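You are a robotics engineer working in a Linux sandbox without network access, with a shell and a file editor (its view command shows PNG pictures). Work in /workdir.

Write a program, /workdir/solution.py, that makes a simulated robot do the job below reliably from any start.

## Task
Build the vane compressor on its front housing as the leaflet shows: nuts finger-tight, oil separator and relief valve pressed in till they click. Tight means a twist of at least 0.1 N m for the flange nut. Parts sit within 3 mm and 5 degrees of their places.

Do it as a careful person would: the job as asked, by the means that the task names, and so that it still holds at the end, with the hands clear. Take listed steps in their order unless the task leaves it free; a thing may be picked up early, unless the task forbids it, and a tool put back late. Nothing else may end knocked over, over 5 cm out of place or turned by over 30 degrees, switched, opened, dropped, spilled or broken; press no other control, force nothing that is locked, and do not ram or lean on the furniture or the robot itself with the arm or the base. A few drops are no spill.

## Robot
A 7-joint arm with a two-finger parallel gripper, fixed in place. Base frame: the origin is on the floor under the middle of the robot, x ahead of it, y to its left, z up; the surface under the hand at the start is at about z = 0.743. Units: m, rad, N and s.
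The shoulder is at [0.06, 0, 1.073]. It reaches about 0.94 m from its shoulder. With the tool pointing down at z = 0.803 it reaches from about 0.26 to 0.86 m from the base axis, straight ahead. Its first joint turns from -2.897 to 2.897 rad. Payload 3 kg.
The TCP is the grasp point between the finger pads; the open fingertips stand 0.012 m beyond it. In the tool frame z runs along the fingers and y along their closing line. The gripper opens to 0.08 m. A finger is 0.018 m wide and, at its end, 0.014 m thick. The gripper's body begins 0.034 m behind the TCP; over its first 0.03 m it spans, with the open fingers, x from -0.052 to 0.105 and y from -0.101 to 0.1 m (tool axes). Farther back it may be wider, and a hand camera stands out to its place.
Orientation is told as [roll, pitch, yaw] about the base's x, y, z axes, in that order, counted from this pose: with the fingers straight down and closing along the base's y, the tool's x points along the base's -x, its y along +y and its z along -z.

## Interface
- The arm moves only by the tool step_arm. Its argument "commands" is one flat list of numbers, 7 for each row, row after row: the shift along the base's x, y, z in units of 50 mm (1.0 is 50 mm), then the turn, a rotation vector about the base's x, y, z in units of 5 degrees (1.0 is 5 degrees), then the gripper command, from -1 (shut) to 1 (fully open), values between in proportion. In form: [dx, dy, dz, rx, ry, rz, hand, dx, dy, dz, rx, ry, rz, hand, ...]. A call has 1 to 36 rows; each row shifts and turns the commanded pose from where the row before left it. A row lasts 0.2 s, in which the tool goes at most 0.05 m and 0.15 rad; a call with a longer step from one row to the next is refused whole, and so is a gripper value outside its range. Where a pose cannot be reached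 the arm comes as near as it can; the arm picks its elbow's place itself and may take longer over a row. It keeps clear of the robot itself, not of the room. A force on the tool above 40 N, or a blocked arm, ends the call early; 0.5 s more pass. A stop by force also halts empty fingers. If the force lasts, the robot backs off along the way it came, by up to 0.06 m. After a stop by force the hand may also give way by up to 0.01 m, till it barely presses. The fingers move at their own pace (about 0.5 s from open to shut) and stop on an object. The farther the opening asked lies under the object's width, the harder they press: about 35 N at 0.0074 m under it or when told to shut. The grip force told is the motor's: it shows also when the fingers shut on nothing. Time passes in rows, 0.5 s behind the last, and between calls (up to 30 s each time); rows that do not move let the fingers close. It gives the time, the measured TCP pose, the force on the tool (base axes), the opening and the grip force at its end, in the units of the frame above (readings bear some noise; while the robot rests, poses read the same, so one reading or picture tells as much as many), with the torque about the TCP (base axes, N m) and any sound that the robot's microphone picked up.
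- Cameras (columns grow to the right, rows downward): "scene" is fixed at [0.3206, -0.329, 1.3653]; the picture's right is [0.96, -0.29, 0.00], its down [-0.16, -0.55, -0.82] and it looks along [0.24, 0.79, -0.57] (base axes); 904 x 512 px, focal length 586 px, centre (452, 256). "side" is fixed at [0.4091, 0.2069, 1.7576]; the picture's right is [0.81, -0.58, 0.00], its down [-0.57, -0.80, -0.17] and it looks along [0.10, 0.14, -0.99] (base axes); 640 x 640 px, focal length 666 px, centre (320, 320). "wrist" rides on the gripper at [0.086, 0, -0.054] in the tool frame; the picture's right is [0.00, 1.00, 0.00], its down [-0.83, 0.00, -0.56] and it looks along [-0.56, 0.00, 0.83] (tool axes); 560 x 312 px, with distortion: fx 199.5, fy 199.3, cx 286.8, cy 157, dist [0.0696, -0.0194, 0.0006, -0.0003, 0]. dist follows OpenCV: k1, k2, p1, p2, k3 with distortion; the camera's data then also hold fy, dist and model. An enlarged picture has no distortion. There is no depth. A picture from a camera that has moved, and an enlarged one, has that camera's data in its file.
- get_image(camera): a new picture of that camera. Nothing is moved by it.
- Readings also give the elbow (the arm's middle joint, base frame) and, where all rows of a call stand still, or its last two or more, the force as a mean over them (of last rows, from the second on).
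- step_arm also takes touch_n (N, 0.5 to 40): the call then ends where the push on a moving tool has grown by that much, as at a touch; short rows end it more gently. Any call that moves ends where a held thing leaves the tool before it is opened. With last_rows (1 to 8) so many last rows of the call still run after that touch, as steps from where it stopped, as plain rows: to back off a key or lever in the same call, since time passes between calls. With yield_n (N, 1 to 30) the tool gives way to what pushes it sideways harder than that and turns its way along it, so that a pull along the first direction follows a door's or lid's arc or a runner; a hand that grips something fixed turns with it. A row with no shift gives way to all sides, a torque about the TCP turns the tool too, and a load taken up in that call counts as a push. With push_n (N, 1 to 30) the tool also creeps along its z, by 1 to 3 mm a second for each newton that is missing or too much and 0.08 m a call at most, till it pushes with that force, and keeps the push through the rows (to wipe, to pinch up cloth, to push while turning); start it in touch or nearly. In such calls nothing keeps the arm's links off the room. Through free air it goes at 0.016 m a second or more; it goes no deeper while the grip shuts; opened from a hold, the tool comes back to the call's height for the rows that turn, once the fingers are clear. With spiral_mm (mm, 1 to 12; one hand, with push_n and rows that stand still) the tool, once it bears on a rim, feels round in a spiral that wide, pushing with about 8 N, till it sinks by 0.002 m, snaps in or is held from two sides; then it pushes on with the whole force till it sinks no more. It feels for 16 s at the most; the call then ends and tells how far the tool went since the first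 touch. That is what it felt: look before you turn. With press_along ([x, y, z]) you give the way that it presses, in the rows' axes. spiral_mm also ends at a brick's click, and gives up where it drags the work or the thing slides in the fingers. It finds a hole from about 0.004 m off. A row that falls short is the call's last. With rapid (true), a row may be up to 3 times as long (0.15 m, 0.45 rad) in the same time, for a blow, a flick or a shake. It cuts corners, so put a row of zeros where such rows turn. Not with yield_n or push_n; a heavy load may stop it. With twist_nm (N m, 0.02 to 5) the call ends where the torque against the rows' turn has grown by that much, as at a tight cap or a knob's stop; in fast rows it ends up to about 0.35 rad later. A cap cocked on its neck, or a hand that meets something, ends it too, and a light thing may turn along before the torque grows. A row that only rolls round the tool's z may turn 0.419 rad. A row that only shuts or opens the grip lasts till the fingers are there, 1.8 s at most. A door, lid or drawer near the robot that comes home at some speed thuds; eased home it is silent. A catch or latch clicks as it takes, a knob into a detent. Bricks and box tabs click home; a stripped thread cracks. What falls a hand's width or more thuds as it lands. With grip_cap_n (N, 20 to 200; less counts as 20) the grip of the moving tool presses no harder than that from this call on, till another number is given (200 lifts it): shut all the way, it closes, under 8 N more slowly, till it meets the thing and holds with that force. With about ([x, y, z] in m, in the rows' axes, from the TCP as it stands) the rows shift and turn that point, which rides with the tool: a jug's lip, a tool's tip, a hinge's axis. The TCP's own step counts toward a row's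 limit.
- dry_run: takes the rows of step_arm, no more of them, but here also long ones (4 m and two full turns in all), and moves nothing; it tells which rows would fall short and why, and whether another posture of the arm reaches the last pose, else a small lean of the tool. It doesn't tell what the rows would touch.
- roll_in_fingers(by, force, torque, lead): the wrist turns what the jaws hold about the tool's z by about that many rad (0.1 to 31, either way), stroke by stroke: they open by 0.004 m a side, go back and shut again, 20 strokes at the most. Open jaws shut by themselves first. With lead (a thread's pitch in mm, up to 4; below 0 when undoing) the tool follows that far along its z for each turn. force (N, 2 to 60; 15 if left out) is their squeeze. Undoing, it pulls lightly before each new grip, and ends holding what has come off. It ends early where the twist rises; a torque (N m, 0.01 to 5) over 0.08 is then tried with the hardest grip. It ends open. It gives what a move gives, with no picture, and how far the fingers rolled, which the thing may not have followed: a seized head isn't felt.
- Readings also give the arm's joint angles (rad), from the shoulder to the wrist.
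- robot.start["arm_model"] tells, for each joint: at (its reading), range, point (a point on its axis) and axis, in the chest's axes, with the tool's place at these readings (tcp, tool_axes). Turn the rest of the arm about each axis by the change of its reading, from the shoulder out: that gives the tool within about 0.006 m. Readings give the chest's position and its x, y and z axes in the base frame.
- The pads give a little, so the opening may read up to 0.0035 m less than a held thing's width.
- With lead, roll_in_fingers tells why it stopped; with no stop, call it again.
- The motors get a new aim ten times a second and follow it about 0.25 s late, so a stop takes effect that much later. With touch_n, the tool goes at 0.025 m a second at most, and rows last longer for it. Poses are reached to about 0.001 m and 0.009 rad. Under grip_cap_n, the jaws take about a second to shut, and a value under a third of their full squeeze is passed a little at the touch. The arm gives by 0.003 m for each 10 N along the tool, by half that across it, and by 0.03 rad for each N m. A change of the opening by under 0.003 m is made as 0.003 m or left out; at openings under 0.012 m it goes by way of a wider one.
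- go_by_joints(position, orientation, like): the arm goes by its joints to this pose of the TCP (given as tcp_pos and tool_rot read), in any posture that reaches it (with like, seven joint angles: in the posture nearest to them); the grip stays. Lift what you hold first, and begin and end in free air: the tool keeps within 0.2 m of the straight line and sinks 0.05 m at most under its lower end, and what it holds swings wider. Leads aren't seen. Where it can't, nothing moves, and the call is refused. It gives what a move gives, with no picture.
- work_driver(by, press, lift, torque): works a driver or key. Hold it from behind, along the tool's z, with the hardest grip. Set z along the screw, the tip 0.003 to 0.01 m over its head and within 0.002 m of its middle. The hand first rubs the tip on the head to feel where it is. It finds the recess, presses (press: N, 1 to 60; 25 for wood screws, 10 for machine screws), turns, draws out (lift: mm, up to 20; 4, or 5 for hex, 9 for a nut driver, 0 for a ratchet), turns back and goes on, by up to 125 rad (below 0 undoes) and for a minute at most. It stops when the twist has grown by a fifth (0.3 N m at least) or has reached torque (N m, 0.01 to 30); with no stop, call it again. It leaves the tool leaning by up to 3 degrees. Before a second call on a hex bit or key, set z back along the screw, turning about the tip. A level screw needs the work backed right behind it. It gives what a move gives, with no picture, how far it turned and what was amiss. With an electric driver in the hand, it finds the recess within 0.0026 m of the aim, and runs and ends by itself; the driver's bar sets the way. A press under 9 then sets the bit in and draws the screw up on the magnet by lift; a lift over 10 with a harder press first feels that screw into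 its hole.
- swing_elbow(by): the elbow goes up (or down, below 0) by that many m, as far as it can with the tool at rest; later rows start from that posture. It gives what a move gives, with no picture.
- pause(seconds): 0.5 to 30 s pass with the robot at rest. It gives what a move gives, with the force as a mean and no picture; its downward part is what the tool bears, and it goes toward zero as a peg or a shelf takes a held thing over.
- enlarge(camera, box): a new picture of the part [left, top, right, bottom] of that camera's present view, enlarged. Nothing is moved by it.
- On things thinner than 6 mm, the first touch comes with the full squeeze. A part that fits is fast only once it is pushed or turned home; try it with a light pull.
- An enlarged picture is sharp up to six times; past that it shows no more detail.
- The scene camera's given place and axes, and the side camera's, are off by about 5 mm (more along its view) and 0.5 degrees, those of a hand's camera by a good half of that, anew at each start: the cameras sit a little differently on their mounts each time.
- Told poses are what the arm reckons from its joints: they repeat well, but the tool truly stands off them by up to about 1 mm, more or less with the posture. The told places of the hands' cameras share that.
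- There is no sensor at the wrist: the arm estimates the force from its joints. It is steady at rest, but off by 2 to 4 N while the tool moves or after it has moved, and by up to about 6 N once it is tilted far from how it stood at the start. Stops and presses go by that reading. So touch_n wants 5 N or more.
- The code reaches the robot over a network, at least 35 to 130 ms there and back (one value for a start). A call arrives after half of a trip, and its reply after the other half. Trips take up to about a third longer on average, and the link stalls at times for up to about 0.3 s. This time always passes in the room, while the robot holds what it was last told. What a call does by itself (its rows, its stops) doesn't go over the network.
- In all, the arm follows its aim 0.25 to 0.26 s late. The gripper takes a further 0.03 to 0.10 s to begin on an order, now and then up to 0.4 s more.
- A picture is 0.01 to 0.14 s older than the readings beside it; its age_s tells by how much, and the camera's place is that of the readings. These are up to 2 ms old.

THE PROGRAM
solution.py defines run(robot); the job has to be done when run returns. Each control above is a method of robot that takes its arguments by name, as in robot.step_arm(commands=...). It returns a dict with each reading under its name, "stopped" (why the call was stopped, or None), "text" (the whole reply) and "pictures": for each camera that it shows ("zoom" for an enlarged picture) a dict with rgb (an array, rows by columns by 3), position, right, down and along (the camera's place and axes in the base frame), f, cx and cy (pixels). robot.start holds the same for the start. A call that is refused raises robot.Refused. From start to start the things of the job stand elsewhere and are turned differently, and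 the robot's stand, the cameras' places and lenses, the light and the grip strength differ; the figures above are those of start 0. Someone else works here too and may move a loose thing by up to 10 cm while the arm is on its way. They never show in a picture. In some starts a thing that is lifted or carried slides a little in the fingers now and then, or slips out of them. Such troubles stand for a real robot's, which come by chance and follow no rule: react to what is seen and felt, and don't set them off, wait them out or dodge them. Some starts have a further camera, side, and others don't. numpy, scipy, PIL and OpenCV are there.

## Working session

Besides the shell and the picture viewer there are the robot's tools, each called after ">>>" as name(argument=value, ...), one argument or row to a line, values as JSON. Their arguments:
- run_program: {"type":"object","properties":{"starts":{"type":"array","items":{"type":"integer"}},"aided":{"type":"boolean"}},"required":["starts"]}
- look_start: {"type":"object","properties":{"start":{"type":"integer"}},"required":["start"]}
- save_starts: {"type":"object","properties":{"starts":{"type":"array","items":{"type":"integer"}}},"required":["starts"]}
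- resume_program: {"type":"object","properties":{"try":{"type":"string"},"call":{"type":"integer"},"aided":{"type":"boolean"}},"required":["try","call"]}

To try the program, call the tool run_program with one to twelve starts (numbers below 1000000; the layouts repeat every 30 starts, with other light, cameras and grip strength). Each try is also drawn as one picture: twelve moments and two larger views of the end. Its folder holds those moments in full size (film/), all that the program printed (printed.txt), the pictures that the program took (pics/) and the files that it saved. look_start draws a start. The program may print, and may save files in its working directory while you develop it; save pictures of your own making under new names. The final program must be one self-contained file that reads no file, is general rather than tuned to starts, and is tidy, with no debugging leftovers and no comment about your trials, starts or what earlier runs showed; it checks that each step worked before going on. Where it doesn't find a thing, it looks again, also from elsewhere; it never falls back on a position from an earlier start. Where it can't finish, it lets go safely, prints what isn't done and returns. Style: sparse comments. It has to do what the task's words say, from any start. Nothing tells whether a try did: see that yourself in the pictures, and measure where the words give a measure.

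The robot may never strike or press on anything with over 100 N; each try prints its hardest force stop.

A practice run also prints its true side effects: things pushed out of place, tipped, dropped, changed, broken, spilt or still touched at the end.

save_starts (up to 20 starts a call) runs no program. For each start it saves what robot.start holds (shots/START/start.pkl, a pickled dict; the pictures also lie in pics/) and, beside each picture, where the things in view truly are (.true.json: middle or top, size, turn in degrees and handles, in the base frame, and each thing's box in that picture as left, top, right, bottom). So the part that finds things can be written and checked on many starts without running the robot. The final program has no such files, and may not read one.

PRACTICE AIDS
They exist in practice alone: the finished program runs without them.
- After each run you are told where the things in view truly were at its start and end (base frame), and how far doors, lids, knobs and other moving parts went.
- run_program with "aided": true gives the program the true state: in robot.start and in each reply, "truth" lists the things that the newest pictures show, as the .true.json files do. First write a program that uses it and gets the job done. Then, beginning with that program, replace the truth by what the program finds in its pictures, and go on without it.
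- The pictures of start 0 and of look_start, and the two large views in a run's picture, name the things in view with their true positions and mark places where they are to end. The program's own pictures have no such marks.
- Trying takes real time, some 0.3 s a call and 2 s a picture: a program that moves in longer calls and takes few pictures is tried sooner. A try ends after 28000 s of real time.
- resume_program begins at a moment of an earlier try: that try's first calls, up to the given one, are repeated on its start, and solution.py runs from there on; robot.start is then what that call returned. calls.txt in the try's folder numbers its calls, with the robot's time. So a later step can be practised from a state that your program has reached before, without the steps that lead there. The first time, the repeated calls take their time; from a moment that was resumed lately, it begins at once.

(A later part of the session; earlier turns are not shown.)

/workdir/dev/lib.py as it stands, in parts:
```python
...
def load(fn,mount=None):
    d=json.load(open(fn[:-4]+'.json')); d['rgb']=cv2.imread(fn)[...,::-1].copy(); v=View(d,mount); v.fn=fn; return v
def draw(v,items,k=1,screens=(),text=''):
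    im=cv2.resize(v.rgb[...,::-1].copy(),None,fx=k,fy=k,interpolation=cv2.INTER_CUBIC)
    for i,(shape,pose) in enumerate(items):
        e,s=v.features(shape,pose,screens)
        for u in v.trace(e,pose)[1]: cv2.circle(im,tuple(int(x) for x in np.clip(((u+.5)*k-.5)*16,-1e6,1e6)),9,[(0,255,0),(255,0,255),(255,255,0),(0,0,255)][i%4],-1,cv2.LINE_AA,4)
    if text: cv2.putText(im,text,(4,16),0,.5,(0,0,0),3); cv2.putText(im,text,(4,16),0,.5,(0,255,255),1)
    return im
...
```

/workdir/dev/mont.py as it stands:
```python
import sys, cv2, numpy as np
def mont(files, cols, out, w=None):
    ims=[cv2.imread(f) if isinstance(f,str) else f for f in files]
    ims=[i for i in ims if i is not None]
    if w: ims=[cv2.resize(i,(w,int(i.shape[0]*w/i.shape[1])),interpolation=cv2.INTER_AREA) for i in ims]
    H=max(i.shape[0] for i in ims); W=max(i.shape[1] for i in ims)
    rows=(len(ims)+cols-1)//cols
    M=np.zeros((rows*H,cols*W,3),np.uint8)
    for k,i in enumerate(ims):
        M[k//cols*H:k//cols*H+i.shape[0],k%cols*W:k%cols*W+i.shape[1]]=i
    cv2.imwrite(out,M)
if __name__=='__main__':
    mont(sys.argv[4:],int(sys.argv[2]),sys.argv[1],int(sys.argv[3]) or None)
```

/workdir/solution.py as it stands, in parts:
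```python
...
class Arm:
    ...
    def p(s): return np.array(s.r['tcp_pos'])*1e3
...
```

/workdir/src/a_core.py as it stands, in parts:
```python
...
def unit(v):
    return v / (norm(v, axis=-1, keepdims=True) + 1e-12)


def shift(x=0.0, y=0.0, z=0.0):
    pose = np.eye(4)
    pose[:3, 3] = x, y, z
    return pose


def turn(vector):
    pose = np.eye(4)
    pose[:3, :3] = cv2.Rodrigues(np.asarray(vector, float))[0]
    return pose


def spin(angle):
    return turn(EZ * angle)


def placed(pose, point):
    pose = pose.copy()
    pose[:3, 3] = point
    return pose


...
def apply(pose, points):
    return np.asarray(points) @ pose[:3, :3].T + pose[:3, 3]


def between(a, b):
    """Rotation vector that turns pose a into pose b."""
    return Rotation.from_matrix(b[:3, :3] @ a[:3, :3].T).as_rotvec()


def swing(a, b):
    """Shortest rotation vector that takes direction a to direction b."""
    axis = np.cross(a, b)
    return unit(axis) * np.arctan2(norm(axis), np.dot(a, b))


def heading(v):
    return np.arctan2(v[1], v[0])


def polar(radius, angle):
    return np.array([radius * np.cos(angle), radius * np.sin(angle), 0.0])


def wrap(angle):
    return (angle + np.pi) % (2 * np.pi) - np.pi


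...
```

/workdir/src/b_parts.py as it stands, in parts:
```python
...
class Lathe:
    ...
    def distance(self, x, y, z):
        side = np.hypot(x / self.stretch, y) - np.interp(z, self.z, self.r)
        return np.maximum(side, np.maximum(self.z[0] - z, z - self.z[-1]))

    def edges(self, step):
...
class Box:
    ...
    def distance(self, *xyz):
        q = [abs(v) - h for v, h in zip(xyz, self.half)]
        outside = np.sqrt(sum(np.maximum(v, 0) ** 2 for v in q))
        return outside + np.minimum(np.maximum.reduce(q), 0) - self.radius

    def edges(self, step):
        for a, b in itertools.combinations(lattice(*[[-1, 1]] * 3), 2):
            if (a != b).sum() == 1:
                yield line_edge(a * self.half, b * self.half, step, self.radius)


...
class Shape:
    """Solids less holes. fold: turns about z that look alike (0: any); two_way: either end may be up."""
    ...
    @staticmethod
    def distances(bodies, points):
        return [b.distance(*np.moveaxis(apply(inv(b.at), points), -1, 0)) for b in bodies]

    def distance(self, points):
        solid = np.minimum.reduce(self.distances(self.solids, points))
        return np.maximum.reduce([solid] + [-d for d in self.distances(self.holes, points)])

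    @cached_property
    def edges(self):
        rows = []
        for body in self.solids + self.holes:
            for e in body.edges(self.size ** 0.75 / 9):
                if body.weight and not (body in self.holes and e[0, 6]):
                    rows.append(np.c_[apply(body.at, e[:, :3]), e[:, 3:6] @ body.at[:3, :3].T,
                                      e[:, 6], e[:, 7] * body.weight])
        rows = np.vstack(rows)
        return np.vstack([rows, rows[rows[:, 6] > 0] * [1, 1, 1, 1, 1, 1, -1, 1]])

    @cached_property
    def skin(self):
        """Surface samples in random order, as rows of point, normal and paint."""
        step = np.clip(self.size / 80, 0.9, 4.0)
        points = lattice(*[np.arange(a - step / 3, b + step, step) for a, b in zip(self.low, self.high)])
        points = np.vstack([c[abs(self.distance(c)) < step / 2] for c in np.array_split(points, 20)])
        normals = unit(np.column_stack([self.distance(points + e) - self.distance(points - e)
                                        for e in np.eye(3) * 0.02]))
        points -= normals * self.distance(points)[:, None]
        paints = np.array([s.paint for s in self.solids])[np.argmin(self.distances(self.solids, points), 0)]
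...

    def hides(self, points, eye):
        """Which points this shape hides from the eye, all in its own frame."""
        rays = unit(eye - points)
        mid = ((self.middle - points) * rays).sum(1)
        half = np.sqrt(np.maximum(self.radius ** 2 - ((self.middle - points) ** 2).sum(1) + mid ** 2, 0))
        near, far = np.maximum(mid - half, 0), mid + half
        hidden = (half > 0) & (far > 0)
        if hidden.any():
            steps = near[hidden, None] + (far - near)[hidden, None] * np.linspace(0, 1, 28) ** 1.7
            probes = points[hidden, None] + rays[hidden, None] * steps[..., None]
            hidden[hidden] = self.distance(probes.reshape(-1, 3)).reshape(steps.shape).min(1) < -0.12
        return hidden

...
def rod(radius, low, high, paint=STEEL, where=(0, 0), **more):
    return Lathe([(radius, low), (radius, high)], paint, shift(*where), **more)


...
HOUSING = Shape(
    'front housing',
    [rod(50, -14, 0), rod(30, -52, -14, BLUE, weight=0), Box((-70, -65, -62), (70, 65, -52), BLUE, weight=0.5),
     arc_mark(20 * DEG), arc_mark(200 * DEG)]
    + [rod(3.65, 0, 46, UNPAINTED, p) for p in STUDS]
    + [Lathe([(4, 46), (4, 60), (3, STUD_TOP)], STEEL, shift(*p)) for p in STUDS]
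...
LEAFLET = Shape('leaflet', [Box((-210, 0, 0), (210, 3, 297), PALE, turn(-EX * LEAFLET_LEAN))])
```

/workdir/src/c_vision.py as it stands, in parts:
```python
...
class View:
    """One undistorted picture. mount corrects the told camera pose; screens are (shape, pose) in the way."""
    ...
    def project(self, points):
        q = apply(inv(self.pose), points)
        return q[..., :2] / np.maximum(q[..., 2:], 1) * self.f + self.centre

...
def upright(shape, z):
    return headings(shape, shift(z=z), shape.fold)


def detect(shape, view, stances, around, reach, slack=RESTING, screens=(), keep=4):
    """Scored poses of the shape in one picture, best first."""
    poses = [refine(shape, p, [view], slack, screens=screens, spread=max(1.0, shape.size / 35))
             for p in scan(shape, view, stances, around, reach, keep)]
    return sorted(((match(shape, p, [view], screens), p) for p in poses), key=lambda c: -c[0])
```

View /tmp/m.png

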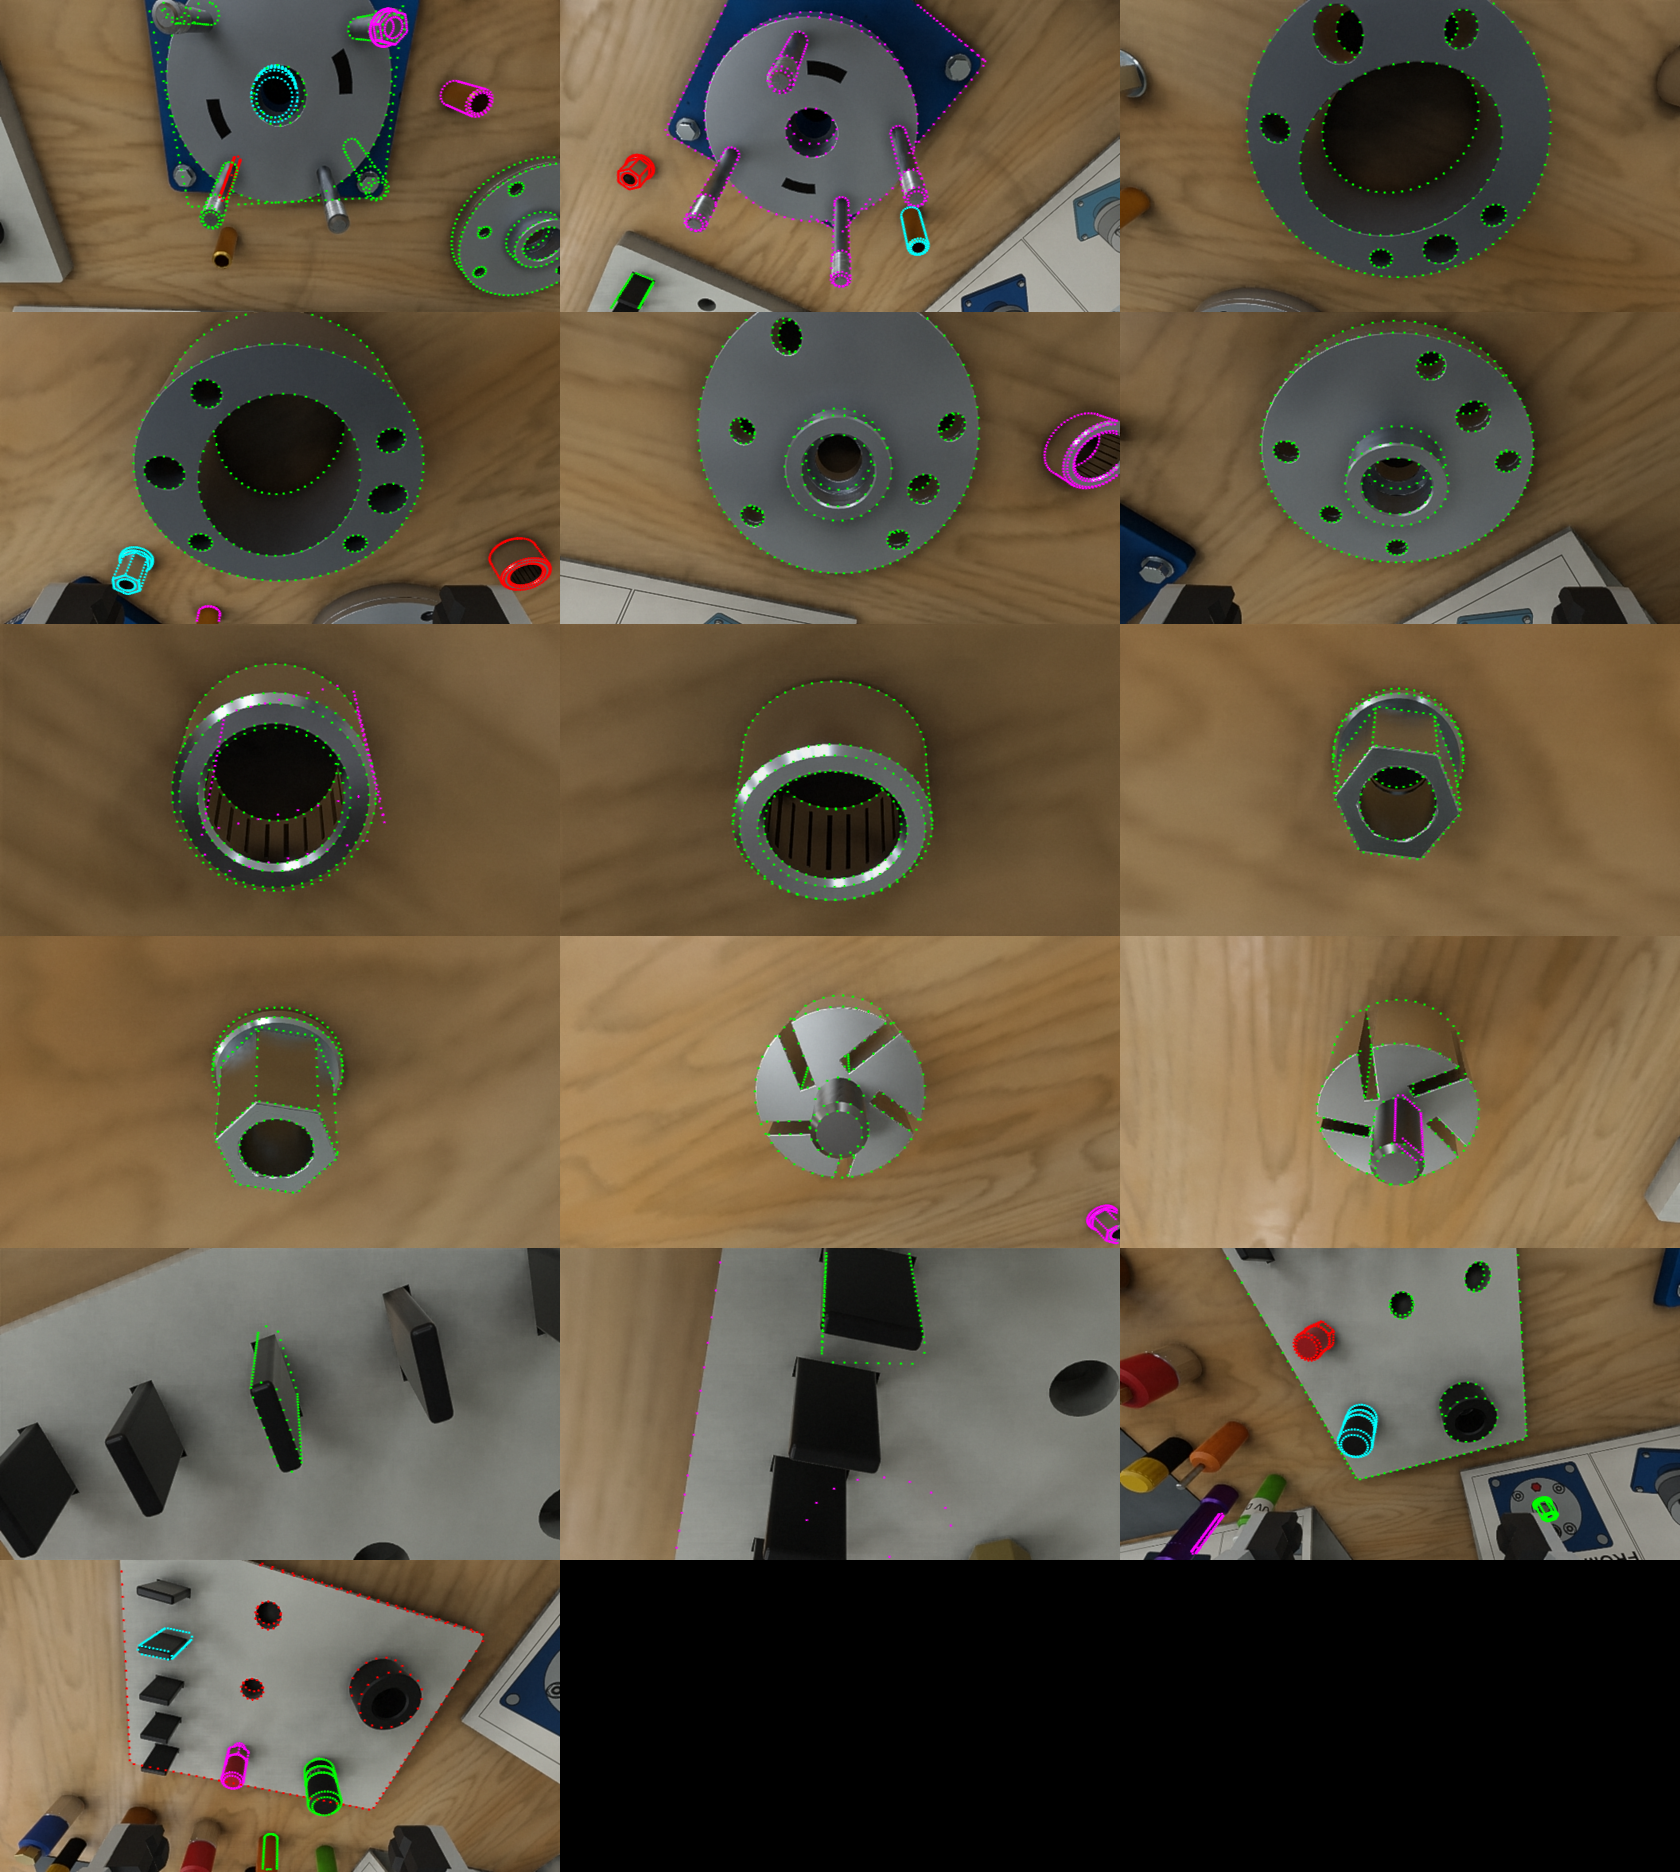

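```bash
cd /workdir && cat >> src/b_parts.py <<'EOF'

FINGERTIP = 12.5
FINGER = Shape('finger', [
    Box((-8.8, 0, -5.5), (8.8, 14.2, FINGERTIP)), Box((-10.5, 4, -36), (10.5, 26, -23)),
    Box((-10, -7, -21), (10, 0, 0), at=shift(0, 14.2, -5.5) @ turn(EX * 34 * DEG))])
HAND = Shape('hand', [
    Box((-21, -101, -62), (21, 101, -34), radius=4), Box((-32, -103, -104), (32, 103, -62), radius=10),
    Box((-52, -32, -100), (-25, 32, -40)), Box((68, -22, -84), (105, 22, -38)),
    Box((20, -10, -120), (90, 10, -58)), rod(50, -270, -104)])


def fingers(tool, gap):
    return [(FINGER, tool @ spin(side) @ shift(y=gap / 2)) for side in (0, np.pi)]
EOF
cat > dev/t3.py <<'EOF'
from lib import *
ims=[]
DOWN=np.diag([-1.,1,-1,1])
for n in (0,1,2,5,8,9,12,3,11):
    s=pickle.load(open(f'shots/{n}/start.pkl','rb'))
    v=load(f'shots/{n}/pics/000_scene.png')
    tool=shift(*np.array(s['tcp_pos'])*1e3)@turn(Rotation.from_euler('xyz',s['tool_rot']).as_rotvec())@DOWN
    im=draw(v,[(HAND,tool)]+fingers(tool,80),2)
    u=(v.project(apply(tool,[0,0,-70]))*2).astype(int)
    im=np.pad(im,((300,300),(300,300),(0,0)))[u[1]+50:u[1]+550,u[0]:u[0]+600]
    ims.append(im); print(n,s['tcp_pos'],s['tool_rot'],s['joint angles'])
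mont(ims,3,'/tmp/m.png')
print(s['arm_model'])
EOF
python3 dev/t3.py
```

```text
0 [0.3591, 0.1444, 1.1094] [0.0, 0.0, 0.0] [0.412, -0.717, 0.031, 2.625, 0.023, 1.236, 0.429]
1 [0.4344, -0.067, 1.0418] [0.0, 0.0, 0.0] [-0.15, -0.483, -0.026, 2.635, -0.014, 0.99, -0.166]
2 [0.3928, 0.1187, 1.1225] [0.002, 0.0, 0.0] [0.314, -0.648, 0.024, 2.546, 0.016, 1.244, 0.328]
5 [0.4564, -0.0028, 1.1055] [0.0, -0.002, 0.001] [-0.014, -0.494, 0.007, 2.477, 0.003, 1.157, -0.012]
8 [0.4204, 0.2295, 1.0412] [0.0, 0.0, 0.0] [0.564, -0.328, 0.003, 2.503, 0.002, 0.965, 0.567]
9 [0.2772, 0.4611, 1.0461] [0.0, 0.0, 0.0] [1.101, -0.086, 0.03, 2.238, 0.003, 0.988, 1.129]
12 [0.1958, 0.3222, 1.0477] [0.0, 0.0, 0.0] [1.155, -0.6, 0.016, 2.709, 0.01, 1.033, 1.162]
3 [0.3928, 0.2135, 1.1069] [0.0, 0.0, 0.0] [0.559, -0.496, 0.01, 2.475, 0.005, 1.164, 0.565]
11 [0.4416, 0.3186, 1.1067] [0.0, 0.0, 0.001] [0.693, -0.178, 0.003, 2.178, 0.0, 1.141, 0.695]
{'at': [0.69272, -0.17733, 0.00279, 2.17782, 0.00017, 1.14145, 0.69447], 'range': [[-2.86234, 2.86234], [-1.72788, 1.72788], [-2.86234, 2.86234], [0.10472, 3.03687], [-2.86234, 2.86234], [-0.57596, 3.12414], [-3.64774, 2.07694]], 'point': [[0.06, 0.0, 0.0], [0.06, 0.0, 0.0], [0.0171, -0.0356, 0.311], [0.0794, 0.0164, 0.3256], [0.3739, 0.2621, 0.2407], [0.3739, 0.2621, 0.2407], [0.4414, 0.3185, 0.1337]], 'axis': [[0.0, 0.0, 1.0], [-0.6386, 0.7695, 0.0], [-0.1358, -0.1127, 0.9843], [-0.6408, 0.7677, -0.0005], [0.6981, 0.5824, -0.4165], [-0.6407, 0.7678, -0.0003], [0.0, -0.0004, -1.0]], 'slides': [False, False, False, False, False, False, False], 'tcp': [0.4414, 0.3184, 0.0337], 'tool_axes': [[-1.0, -0.001, 0.0], [-0.001, 1.0, -0.0004], [0.0, -0.0004, -1.0]]}
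```

View /tmp/m.png

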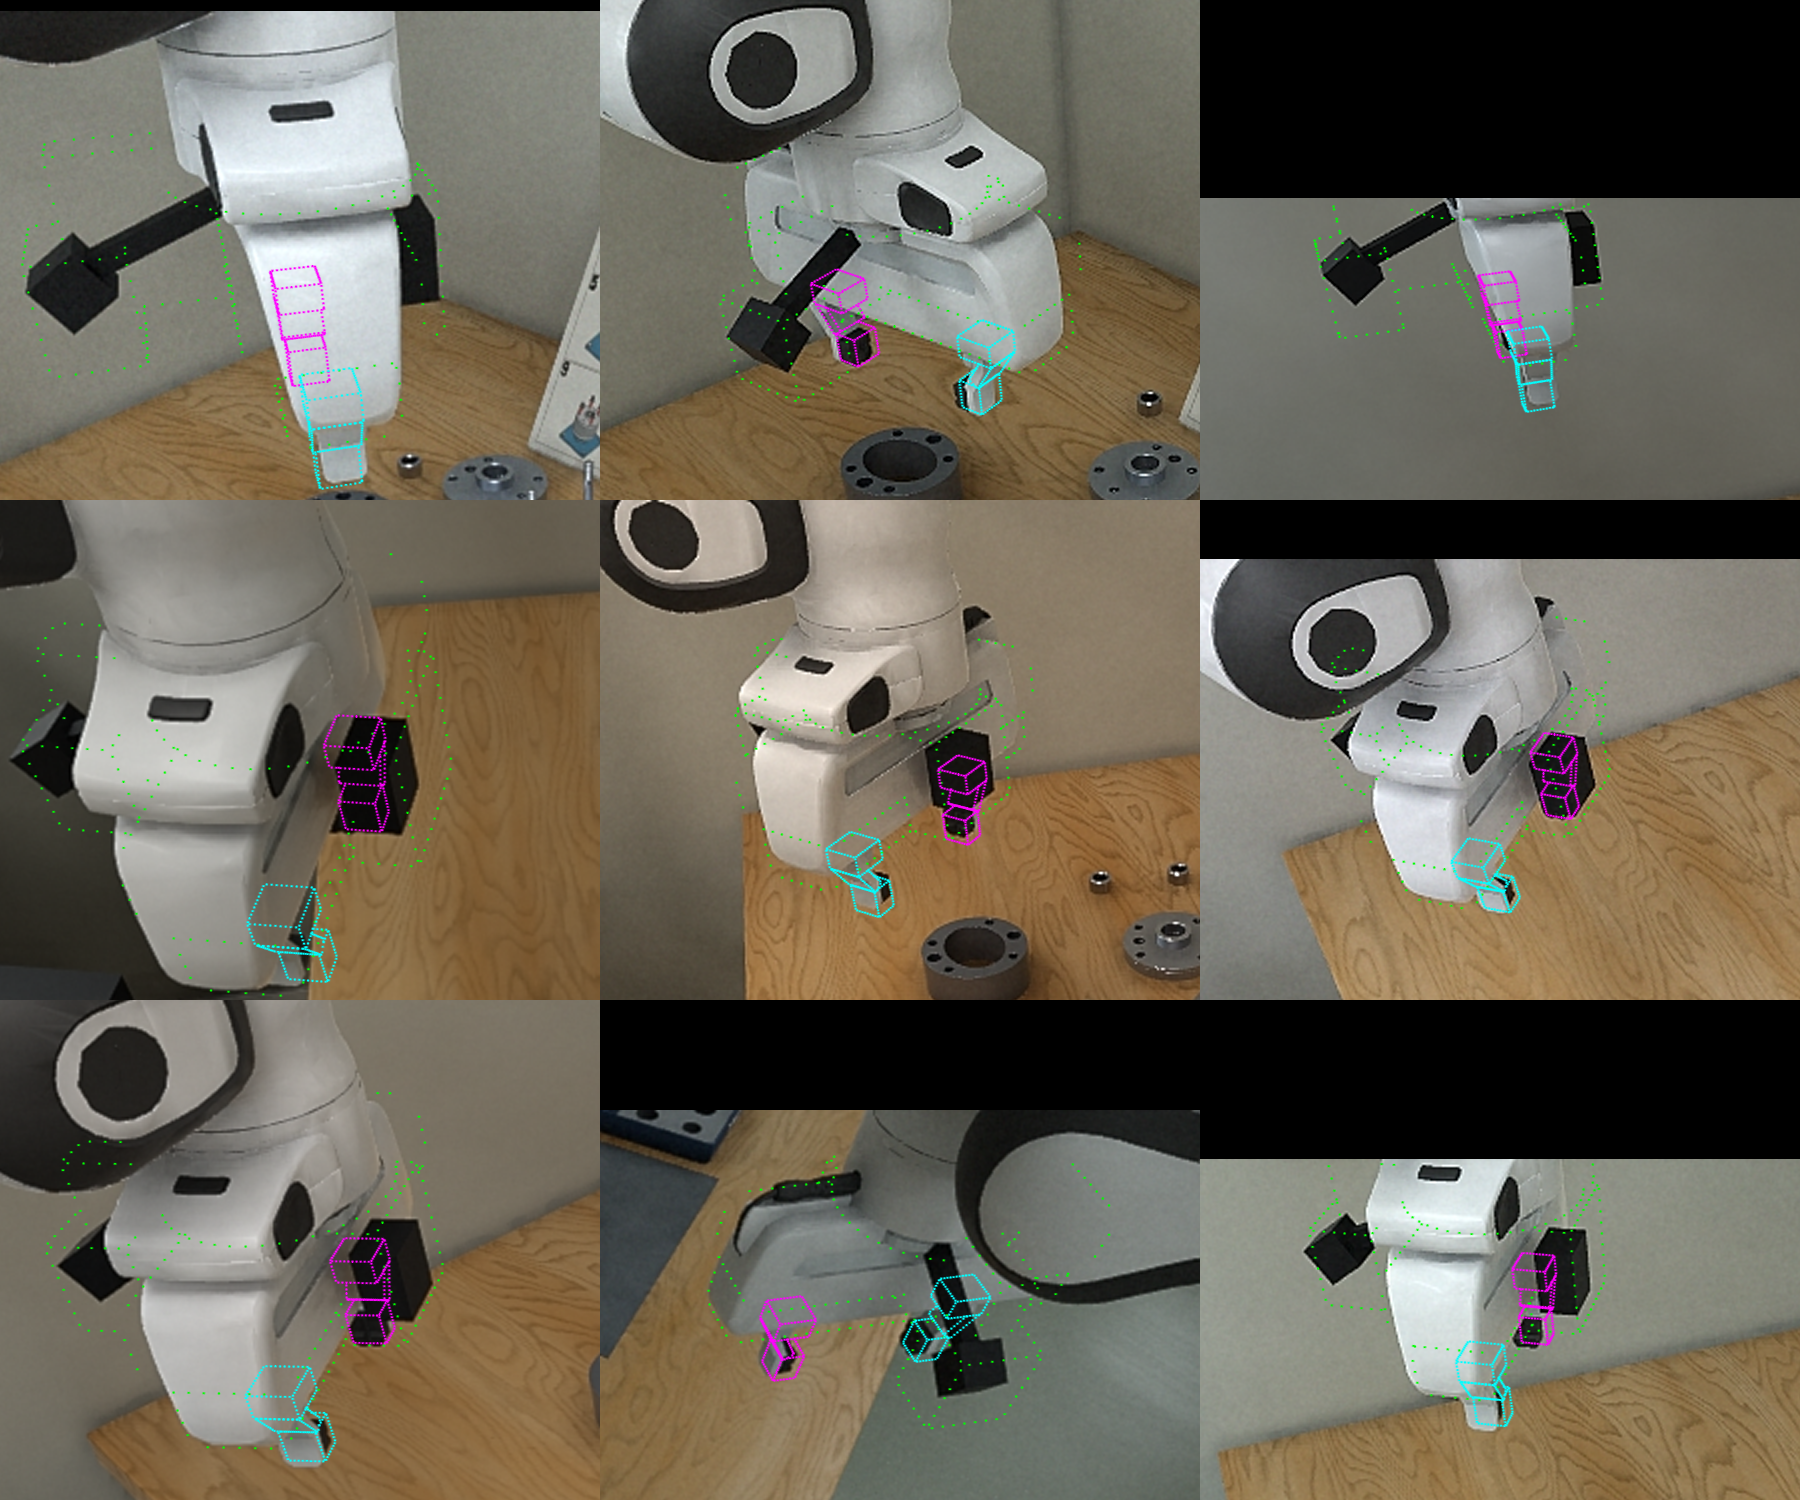

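```bash
cd /workdir && python3 - <<'EOF'
import re
s=open('src/b_parts.py').read()
s=s.replace("""    Box((-52, -32, -100), (-25, 32, -40)), Box((68, -22, -84), (105, 22, -38)),
    Box((20, -10, -120), (90, 10, -58)), rod(50, -270, -104)])""","""    Box((-52, -23, -95), (-25, 23, -40)), Box((-32, -95, -150), (32, 0, -104)), rod(50, -270, -104),
    Box((-13, -14, -13), (13, 14, 13), at=shift(87, 0, -58) @ turn(-EY * 34 * DEG)),
    Box((-70, -7, -8), (0, 7, 8), at=shift(87, 0, -60) @ turn(-EY * 28 * DEG))])""")
s=s.replace('''    def hides(self, points, eye):''','''    @cached_property
    def feelers(self):
        points = np.vstack([self.edges[:, :3], self.skin[:500, :3]] + [apply(s.at, s.corners) for s in self.solids])
        return points[abs(self.distance(points)) < 0.3]

    def nearest(self, points, limit):
        points = points[((points > self.low - limit) & (points < self.high + limit)).all(1)]
        return min(self.distance(points).min(), limit) if len(points) else limit

    def lowest(self, pose):
        return (self.feelers @ pose[2, :3]).min() + pose[2, 3]

    def hides(self, points, eye):''')
open('src/b_parts.py','w').write(s)
EOF
cat > src/d_arm.py <<'EOF'


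# ---------------------------------------------------------------- arm

DOWN = np.diag([-1.0, 1, -1, 1])
SHOULDER = np.array([60.0, 0, 1073])
WRIST_CAMERA = np.array([[0, -0.827, -0.562, 85], [1, 0, 0, 0], [0, -0.562, 0.827, -55], [0, 0, 0, 1]])
MID_TWIST, TWIST_RANGE = 0.8, 2.7


class Setback(Exception):
    """A step went wrong and may be tried again."""


class Slipped(Setback):
    pass


def tool_pose(point, yaw, lean=np.zeros(3)):
    return shift(*point) @ turn(lean) @ spin(yaw) @ DOWN


def posture(tool):
    """The tool's lean, the arm's azimuth and the wrist's twist against it."""
    lean = swing(-EZ, tool[:3, 2])
    azimuth = heading(apply(tool, -207 * EZ) - SHOULDER)
    yaw = heading(-(turn(-lean) @ tool)[:3, 0])
    return lean, azimuth, wrap(yaw - azimuth - MID_TWIST) + MID_TWIST


def strain(tool):
    """0 where the arm is at ease, over 1 where it cannot hold the pose."""
    lean, azimuth, twist = posture(tool)
    wrist = apply(tool, -207 * EZ) - apply(turn(lean), polar(88, azimuth)) - SHOULDER
    sideways = abs(lean @ polar(1, azimuth))
    return max(0, (norm(wrist) - 674) / 40, (260 - norm(wrist[:2])) / 80,
               (abs(twist - MID_TWIST) + 0.5 * sideways - TWIST_RANGE) / 0.3 + 1)


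def glide(a, b, step, turn_step=0.13, eased=True):
    """Poses from a to b, turning the wrist the way that its joint allows."""
    (lean_a, *yaw_a), (lean_b, *yaw_b) = posture(a), posture(b)
    yaw_a, yaw_b = sum(yaw_a), sum(yaw_b)
    need = max(norm(b[:3, 3] - a[:3, 3]) / step, (abs(yaw_b - yaw_a) + norm(lean_b - lean_a)) / turn_step)
    speeds = np.ones(max(1, int(np.ceil(need))))
    if eased and need > 0.6:
        speeds = np.r_[0.4, speeds, 0.3]
    return [tool_pose(a[:3, 3] + s * (b[:3, 3] - a[:3, 3]), yaw_a + s * (yaw_b - yaw_a),
                      lean_a + s * (lean_b - lean_a)) for s in np.cumsum(speeds) / speeds.sum()]


class Arm:
    def __init__(self, robot):
        self.robot, self.reading = robot, robot.start
        self.aim, self.opening = self.pose, self.gap
        self.mount = np.eye(4)
        self.heard = ''

    @property
    def pose(self):
        rotation = Rotation.from_euler('xyz', self.reading['tool_rot']).as_rotvec()
        return shift(*np.array(self.reading['tcp_pos']) * 1000) @ turn(rotation) @ DOWN

    @property
    def gap(self):
        return self.reading['finger_gap'] * 1000

    @property
    def force(self):
        return np.array(self.reading['ft_force'])

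    def rows(self, start, poses):
        hand = float(np.clip(self.opening / 40 - 1, -1, 1))
        return [float(v) for a, b in zip([start] + poses, poses)
                for v in (*(b[:3, 3] - a[:3, 3]) / 50, *between(a, b) / (5 * DEG), hand)]

    def can_follow(self, poses):
        poses = poses[::-max(3, len(poses) // 30 + 1)][::-1]
        try:
            return 'fall short' not in self.robot.dry_run(commands=self.rows(self.aim, poses))['text']
        except self.robot.Refused:
            return False

    def take(self, reading):
        self.reading = reading
        self.heard += str(reading.get('heard') or '')

    def follow(self, poses, **options):
        """Runs one row for each pose; True if a touch ended it."""
        for k in range(0, len(poses), 36):
            start, batch = self.aim, poses[k:k + 36]
            self.take(self.robot.step_arm(commands=self.rows(start, batch), **options))
            self.aim = batch[-1]
            why = self.reading['stopped']
            if not why:
                continue
            if 'as was asked' in why:
                way = unit(self.aim[:3, 3] - start[:3, 3])
                self.aim = shift(*way * (way @ (self.pose[:3, 3] - self.aim[:3, 3]))) @ self.aim
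                return True
            self.aim = self.pose
            raise (Slipped if 'left the tool' in why else Setback)(why)
        return False

    def move(self, goal, step=40, **options):
        return self.follow(glide(self.aim, goal, step, eased=not options), **options)

    def nudge(self, vector, step=15, **options):
        return self.move(shift(*vector) @ self.aim, step, **options)

    def settle(self, goal, point=np.zeros(3), tolerance=0.6, tries=4):
        """Steers till a point that rides with the tool is where the goal pose has it."""
        self.follow(glide(self.aim, goal, 12) + [goal])
        for k in range(tries):
            miss, twist = apply(goal, point) - apply(self.pose, point), between(self.pose, goal)
            twist *= norm(twist) > 0.009
            if norm(miss * [1, 1, 0.6]) < tolerance + 0.06 * k and not twist.any():
                break
            miss -= np.cross(twist, goal[:3, :3] @ point)
            self.aim = placed(turn(-0.8 * twist) @ self.aim, self.aim[:3, 3] - 0.75 * miss)
            self.follow([goal] * 2)

    def grip(self, opening):
        self.opening = opening
        self.follow([self.aim])

    def look(self, point, radius):
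        """A wrist picture of the ball round a point."""
        q = apply(inv(self.pose @ WRIST_CAMERA), point)
        ray = q[:2] / max(q[2], 20)
        spread = min(ray @ ray, 2)
        centre = ray * 199.5 * (1 + 0.07 * spread - 0.02 * spread ** 2) + [287, 157]
        half = np.clip(radius / max(q[2], 20) * 210, 26, 156) * np.array([560 / 312, 1])
        centre = np.clip(centre, half, [560, 312] - half)
        box = [int(round(v)) for v in (*centre - half, *centre + half)]
        picture = self.robot.enlarge(camera='wrist', box=box)['pictures']['zoom']
        return View(picture, self.mount, fingers(self.pose, self.gap) + [(HAND, self.pose @ shift(z=-3))])
EOF
cat > src/e_bench.py <<'EOF'


# ---------------------------------------------------------------- bench

AMPLE = 10.0


class Thing:
    def __init__(self, shape, pose, loose=True):
        self.shape, self.pose, self.loose = shape, pose, loose
        self.lost = False

    @property
    def centre(self):
        return apply(self.pose, self.shape.middle)


def spacing(a, pose_a, b, pose_b, limit=AMPLE):
    if norm(apply(pose_a, a.middle) - apply(pose_b, b.middle)) > a.radius + b.radius + limit:
        return limit
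    relative = inv(pose_b) @ pose_a
    return a.nearest(apply(inv(relative), b.feelers), b.nearest(apply(relative, a.feelers), limit))


class Bench:
    """What is known to stand where."""

    def __init__(self):
        self.table = 743.0
        self.things = []
        self.clutter = np.zeros((0, 3))

    def add(self, shape, pose, loose=True):
        self.things.append(Thing(shape, pose, loose))
        return self.things[-1]

    def others(self, *skip):
        return [(t.shape, t.pose) for t in self.things if t not in skip and not t.lost]

    def room(self, shape, pose, skip=(), limit=AMPLE):
        room = min(shape.lowest(pose) - self.table, limit)
        for other, where in self.others(*skip):
            if room > 0:
                room = spacing(shape, pose, other, where, room)
        return shape.nearest(apply(inv(pose), self.clutter), room) if room > 0 else room

    def hand_room(self, tool, gap, skip=()):
        """Least free space round the hand; its body has to keep 3 mm more than its fingers."""
        room = self.room(HAND, tool, skip, AMPLE + 3) - 3
        for shape, pose in fingers(tool, gap):
            if room > 0:
                room = self.room(shape, pose, skip, room)
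        return room

    def routes(self, start, goal, gap, held=None, grasp=None):
        """Free paths over everything on the table, as lists of poses."""
        def lowest(tool):
            bodies = [(HAND, tool)] + fingers(tool, gap) + ([(held.shape, tool @ inv(grasp))] if held else [])
            return min(shape.lowest(pose) for shape, pose in bodies)

        def room(tool):
            space = self.hand_room(tool, gap, [held])
            return self.room(held.shape, tool @ inv(grasp), [held], space) if held else space

        far = norm(goal[:2, 3] - start[:2, 3]) > 60
        hang = max(p[2, 3] - lowest(p) for p in [start] + glide(start, goal, 200, 0.3))
        base = max(start[2, 3], goal[2, 3], self.table + hang + 135 if far else 0)
        need = min(AMPLE, room(goal), max(room(start), 3)) - 1.5
        most = max(1, strain(start), strain(goal)) + 0.1
        step = 30 if held else 45
        for rise, pull in [(0, 0), (25, 0), (50, 0), (25, 70), (90, 0), (70, 140), (150, 70)]:
            corners = [placed(p, [*p[:2, 3], base + rise]) for p in (start, goal)]
            if pull:
                corners[1:1] = [shift(*polar(-pull, heading(p[:3, 3]))) @ p for p in corners]
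            legs = [(a, b) for a, b in zip([start] + corners, corners + [goal]) if not np.allclose(a, b, atol=1e-3)]
            checked = [p for a, b in legs if a is not start for p in glide(a, b, 22, 0.2, False)]
            if all(strain(p) < most and room(p) > need for p in checked):
                yield [p for a, b in legs for p in glide(a, b, step)] + [goal]

    def viewpoints(self, point, distance, yaw, skip=()):
        """Tool poses that show a point to the wrist camera, those near a wanted yaw first."""
        outward = -polar(1, heading(point - SHOULDER) + np.pi / 2)
        target = apply(WRIST_CAMERA, distance * unit(np.array([0, -0.25, 1])))
        options = []
        for swerve, lean, back in itertools.product(np.arange(-6, 6) * 30 * DEG, (0, 0.15, 0.3, 0.5), (0, 40, 90)):
            tool = tool_pose(point, yaw + swerve, outward * lean) @ shift(*-target - back * EZ)
            if strain(tool) < 0.9:
                options.append((abs(swerve) + 2 * lean + back / 60, tool))
        for _, tool in sorted(options, key=lambda o: o[0]):
            eye = apply(tool, WRIST_CAMERA[:3, 3])
            spot = (point + 12 * unit(eye - point))[None]
            if self.hand_room(tool, 80) >= AMPLE and not any(
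                    shape.hides(apply(inv(pose), spot), apply(inv(pose), eye))[0] for shape, pose in self.others(*skip)):
                yield tool
EOF
cat > dev/survey_data.py <<'EOF'


def run(robot):
    arm, bench = Arm(robot), Bench()
    view = View(robot.start['pictures']['scene'])
    H = detect(HOUSING, view, upright(HOUSING, bench.table + 62), SHOULDER, 900, slack=np.array([30, 30, 10, 1e-3, 1e-3, 1]))[0][1]
    housing = bench.add(HOUSING, H, False)
    bench.table = H[2, 3] - 62
    bench.add(LEAFLET, H @ shift(0, 140, -62), False)
    def travel(goal):
        for path in bench.routes(arm.aim, goal, 80):
            arm.follow(path)
            print('went', (arm.pose - goal)[:3, 3].round(1), between(goal, arm.pose).round(3), round(strain(goal), 2), len(path))
            return True
        print('no route')
    yaw = heading(H[:3, 1])
    for swerve, lean, d in [(0, (0, 0), 190), (-95, (0, 0), 150), (-45, (0, -.35), 150), (0, (.4, 0), 160), (45, (0, .35), 150), (110, (0, 0), 150), (175, (0, 0), 160), (0, (0, 0), 130)]:
        target = apply(WRIST_CAMERA, d * unit(np.array([0, -0.1, 1])))
        for extra in (0, .1, .2, .3):
            tool = tool_pose(apply(H, 20 * EZ), yaw + swerve * DEG, H[:3, :2] @ (lean + np.array([extra, 0]))) @ shift(*-target)
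            if strain(tool) < .9 and bench.hand_room(tool, 80) > 9 and travel(tool):
                arm.look(apply(H, 20 * EZ), 70)
                break
    for k, x in enumerate((-300, -110, 80, 270, 450)):
        for y in (-220, -60, 100)[::1 if k % 2 else -1]:
            point = apply(H, [x, y, -62])
            for tool in bench.viewpoints(point, 290, yaw, bench.things):
                if travel(tool):
                    arm.look(point, 110)
                    if x > 200 or y == 100 and x > -200:
                        arm.look(point, 900)
                    break
    print('\n' * 2500)
EOF
cat src/*.py dev/survey_data.py > solution.py
```

```text
(no output)
```

>>> run_program(
  starts=[0,3],
  aided=true,
)

```text
start 0: the program ran to its end; ended at 78 s after 54 calls; force stops 0; side effects: none; picture: runs/013_start0/film.png
truly, at the start (base frame, m): needle bearing middle [0.472, 0.645, 0.751], turned -123.0 degrees; needle bearing middle [0.283, 0.574, 0.751], turned 128.0 degrees; oval cylinder middle [0.39, 0.524, 0.763], turned -12.0 degrees; slotted rotor middle [0.495, 0.078, 0.795], turned 137.0 degrees; vane middle [0.633, 0.214, 0.768], turned 34.0 degrees; vane middle [0.648, 0.192, 0.768], turned 34.0 degrees; vane middle [0.663, 0.171, 0.768], turned 34.0 degrees; vane middle [0.678, 0.15, 0.768], turned 34.0 degrees; vane middle [0.692, 0.128, 0.768], turned 34.0 degrees; valve sleeve middle [0.668, 0.41, 0.763], turned -136.0 degrees; valve sleeve middle [0.513, 0.473, 0.763], turned -20.0 degrees; end plate middle [0.543, 0.584, 0.756], turned 30.0 degrees; flange nut middle [0.464, 0.441, 0.752], turned -71.0 degrees; flange nut middle [0.459, 0.258, 0.752], turned -54.0 degrees; flange nut middle [0.415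, 0.365, 0.752], turned -56.0 degrees; flange nut middle [0.563, 0.258, 0.752], turned 143.0 degrees
truly, at the end (base frame, m): needle bearing middle [0.472, 0.645, 0.751], turned -123.0 degrees; needle bearing middle [0.283, 0.574, 0.751], turned 128.0 degrees; oval cylinder middle [0.39, 0.524, 0.763], turned -12.0 degrees; slotted rotor middle [0.495, 0.078, 0.795], turned 137.0 degrees; vane middle [0.633, 0.214, 0.768], turned 34.0 degrees; vane middle [0.648, 0.192, 0.768], turned 34.0 degrees; vane middle [0.663, 0.171, 0.768], turned 34.0 degrees; vane middle [0.678, 0.15, 0.768], turned 34.0 degrees; vane middle [0.692, 0.128, 0.768], turned 34.0 degrees; valve sleeve middle [0.668, 0.41, 0.763], turned -136.0 degrees; valve sleeve middle [0.513, 0.473, 0.763], turned -20.0 degrees; end plate middle [0.543, 0.584, 0.756], turned 30.0 degrees; flange nut middle [0.464, 0.441, 0.752], turned -71.0 degrees; flange nut middle [0.459, 0.258, 0.752], turned -54.0 degrees; flange nut middle [0.415, 0.365, 0.752], turned -56.0 degrees; flange nut middle [0.563, 0.258, 0.752], turned 143.0 degrees

start 3: the program ran to its end; ended at 78 s after 54 calls; force stops 0; side effects: none; picture: runs/013_start3/film.png
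truly, at the start (base frame, m): needle bearing middle [0.229, 0.768, 0.756], turned -158.0 degrees; needle bearing middle [0.298, 0.801, 0.756], turned -61.0 degrees; oval cylinder middle [0.287, 0.478, 0.768], turned 24.0 degrees; slotted rotor middle [0.591, 0.602, 0.8], turned 34.0 degrees; vane middle [0.548, 0.438, 0.772], turned 49.0 degrees; vane middle [0.568, 0.421, 0.772], turned 49.0 degrees; vane middle [0.588, 0.404, 0.772], turned 49.0 degrees; vane middle [0.607, 0.387, 0.772], turned 49.0 degrees; vane middle [0.627, 0.37, 0.772], turned 49.0 degrees; valve sleeve middle [0.425, 0.412, 0.767], turned 112.0 degrees; valve sleeve middle [0.729, 0.377, 0.767], turned -80.0 degrees; end plate middle [0.391, 0.744, 0.761], turned -49.0 degrees; flange nut middle [0.362, 0.653, 0.757], turned -122.0 degrees; flange nut middle [0.356, 0.578, 0.757], turned -36.0 degrees; flange nut middle [0.427, 0.489, 0.757], turned -23.0 degrees; flange nut middle [0.398, 0.546, 0.757], turned 39.0 degrees
truly, at the end (base frame, m): needle bearing middle [0.229, 0.768, 0.756], turned -158.0 degrees; needle bearing middle [0.298, 0.801, 0.756], turned -61.0 degrees; oval cylinder middle [0.287, 0.478, 0.768], turned 24.0 degrees; slotted rotor middle [0.591, 0.602, 0.8], turned 34.0 degrees; vane middle [0.548, 0.438, 0.772], turned 49.0 degrees; vane middle [0.568, 0.421, 0.772], turned 49.0 degrees; vane middle [0.588, 0.404, 0.772], turned 49.0 degrees; vane middle [0.607, 0.387, 0.772], turned 49.0 degrees; vane middle [0.627, 0.37, 0.772], turned 49.0 degrees; valve sleeve middle [0.425, 0.412, 0.767], turned 112.0 degrees; valve sleeve middle [0.729, 0.377, 0.767], turned -80.0 degrees; end plate middle [0.391, 0.744, 0.761], turned -49.0 degrees; flange nut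 middle [0.362, 0.653, 0.757], turned -122.0 degrees; flange nut middle [0.356, 0.578, 0.757], turned -36.0 degrees; flange nut middle [0.427, 0.489, 0.757], turned -23.0 degrees; flange nut middle [0.398, 0.546, 0.757], turned 39.0 degrees
```

```bash
cd /workdir; for d in $(ls -d runs/013*); do grep -v '^$' $d/printed.txt; done; python3 dev/mont.py /tmp/m.png 4 480 runs/013_start3/pics/*zoom.png
```

```text
went [ 0.1 -0.6  0.2] [-0.001  0.001  0.002] 0 16
went [ 0.2 -0.1  0.1] [0.    0.    0.002] 0.35 19
went [ 0.1  0.6 -0. ] [ 0.004 -0.002 -0.003] 0 14
went [ 0.1 -0.3 -0.2] [-0.003  0.    -0.002] 0 15
went [-0.1  0.5  0.8] [ 0.003 -0.002  0.   ] 0 15
went [-0.1  0.5  0.1] [-0.004  0.     0.002] 0 16
went [-0.2  0.3  0.1] [-0.003  0.001  0.005] 0 13
went [0.  1.2 0.2] [-0.002 -0.001 -0.003] 0 28
went [-0.4  1.7 -0.2] [-0.002  0.005 -0.003] 0 14
went [ 0.1  1.1 -0.3] [-0.003  0.001 -0.005] 0 7
went [0.5 0.6 0. ] [-0.004  0.002 -0.005] 0 8
went [0.  0.7 0. ] [-0.002  0.003 -0.005] 0 9
went [ 0.4  1.6 -0.3] [-0.004  0.002 -0.005] 0 8
went [ 0.4  1.5 -0.1] [-0.004  0.002 -0.003] 0 8
went [0.2 1.4 0.2] [-0.001  0.002 -0.003] 0 9
went [ 0.4  1.2 -0. ] [-0.001  0.002 -0.003] 0 8
went [ 0.2  1.6 -0.4] [-0.001  0.002 -0.003] 0 8
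went [ 0.9  1.  -0.1] [ 0.001  0.003 -0.003] 0 9
went [ 0.6  1.7 -0.1] [-0.001  0.002 -0.003] 0 8
went [-0.2  1.8 -0. ] [-0.001  0.002 -0.002] 0.06 8
went [0.3 1.8 0.2] [0.003 0.005 0.002] 0.23 8
went [-0.1  1.8 -0.1] [ 0.003 -0.001 -0.004] 0 7
went [0.5 1.7 0.1] [ 0.003 -0.001 -0.004] 0 8
went [-0.4 -0.2 -0. ] [ 0.001  0.002 -0.   ] 0 19
went [ 0.2 -0.6 -0.4] [0.001 0.001 0.001] 0.39 19
went [ 0.  -0.4 -0.6] [0.001 0.001 0.001] 0.44 14
went [-0.4  0.1 -0.4] [-0.003 -0.    -0.005] 0 15
went [-0.8 -1.  -0.4] [-0.002 -0.001 -0.   ] 0.11 15
went [-0.3 -0.2 -0.5] [-0.003 -0.001  0.   ] 0 16
went [-0.1 -0.4 -0.3] [ 0.004 -0.002 -0.002] 0 13
went [-1.8  1.2 -0.2] [-0.001 -0.002 -0.   ] 0.48 28
went [-1.4  1.2 -0.5] [ 0.002  0.003 -0.002] 0.81 14
went [-1.4  1.1 -0.6] [ 0.004  0.002 -0.004] 0.35 7
went [-0.2  1.   0.2] [-0.002  0.001 -0.004] 0 8
went [-0.7  1.  -0.2] [-0.002  0.001 -0.004] 0 9
went [-1.6  1.  -0.2] [-0.002  0.001 -0.004] 0 8
went [-0.7  1.2 -0.3] [-0.002 -0.    -0.002] 0 7
went [-1.1  0.8 -0.4] [ 0.002 -0.003  0.003] 0.53 8
went [-0.7  1.2 -0.1] [ 0.001  0.002 -0.004] 0 7
went [-1.1  1.1  0. ] [ 0.001  0.002 -0.004] 0 8
went [-1.2  1.3 -0.4] [ 0.001  0.002 -0.004] 0 9
went [-1.4  1.6 -0.2] [-0.     0.003 -0.004] 0 8
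went [-1.3  1.2 -0.3] [-0.001  0.    -0.004] 0 7
went [-1.7  1.4 -0.1] [-0.     0.001  0.001] 0 8
went [-1.7  0.6  0.2] [ 0.001  0.002 -0.002] 0.77 10
went [-1.1  1.  -0.2] [ 0.001  0.002 -0.002] 0 8
```

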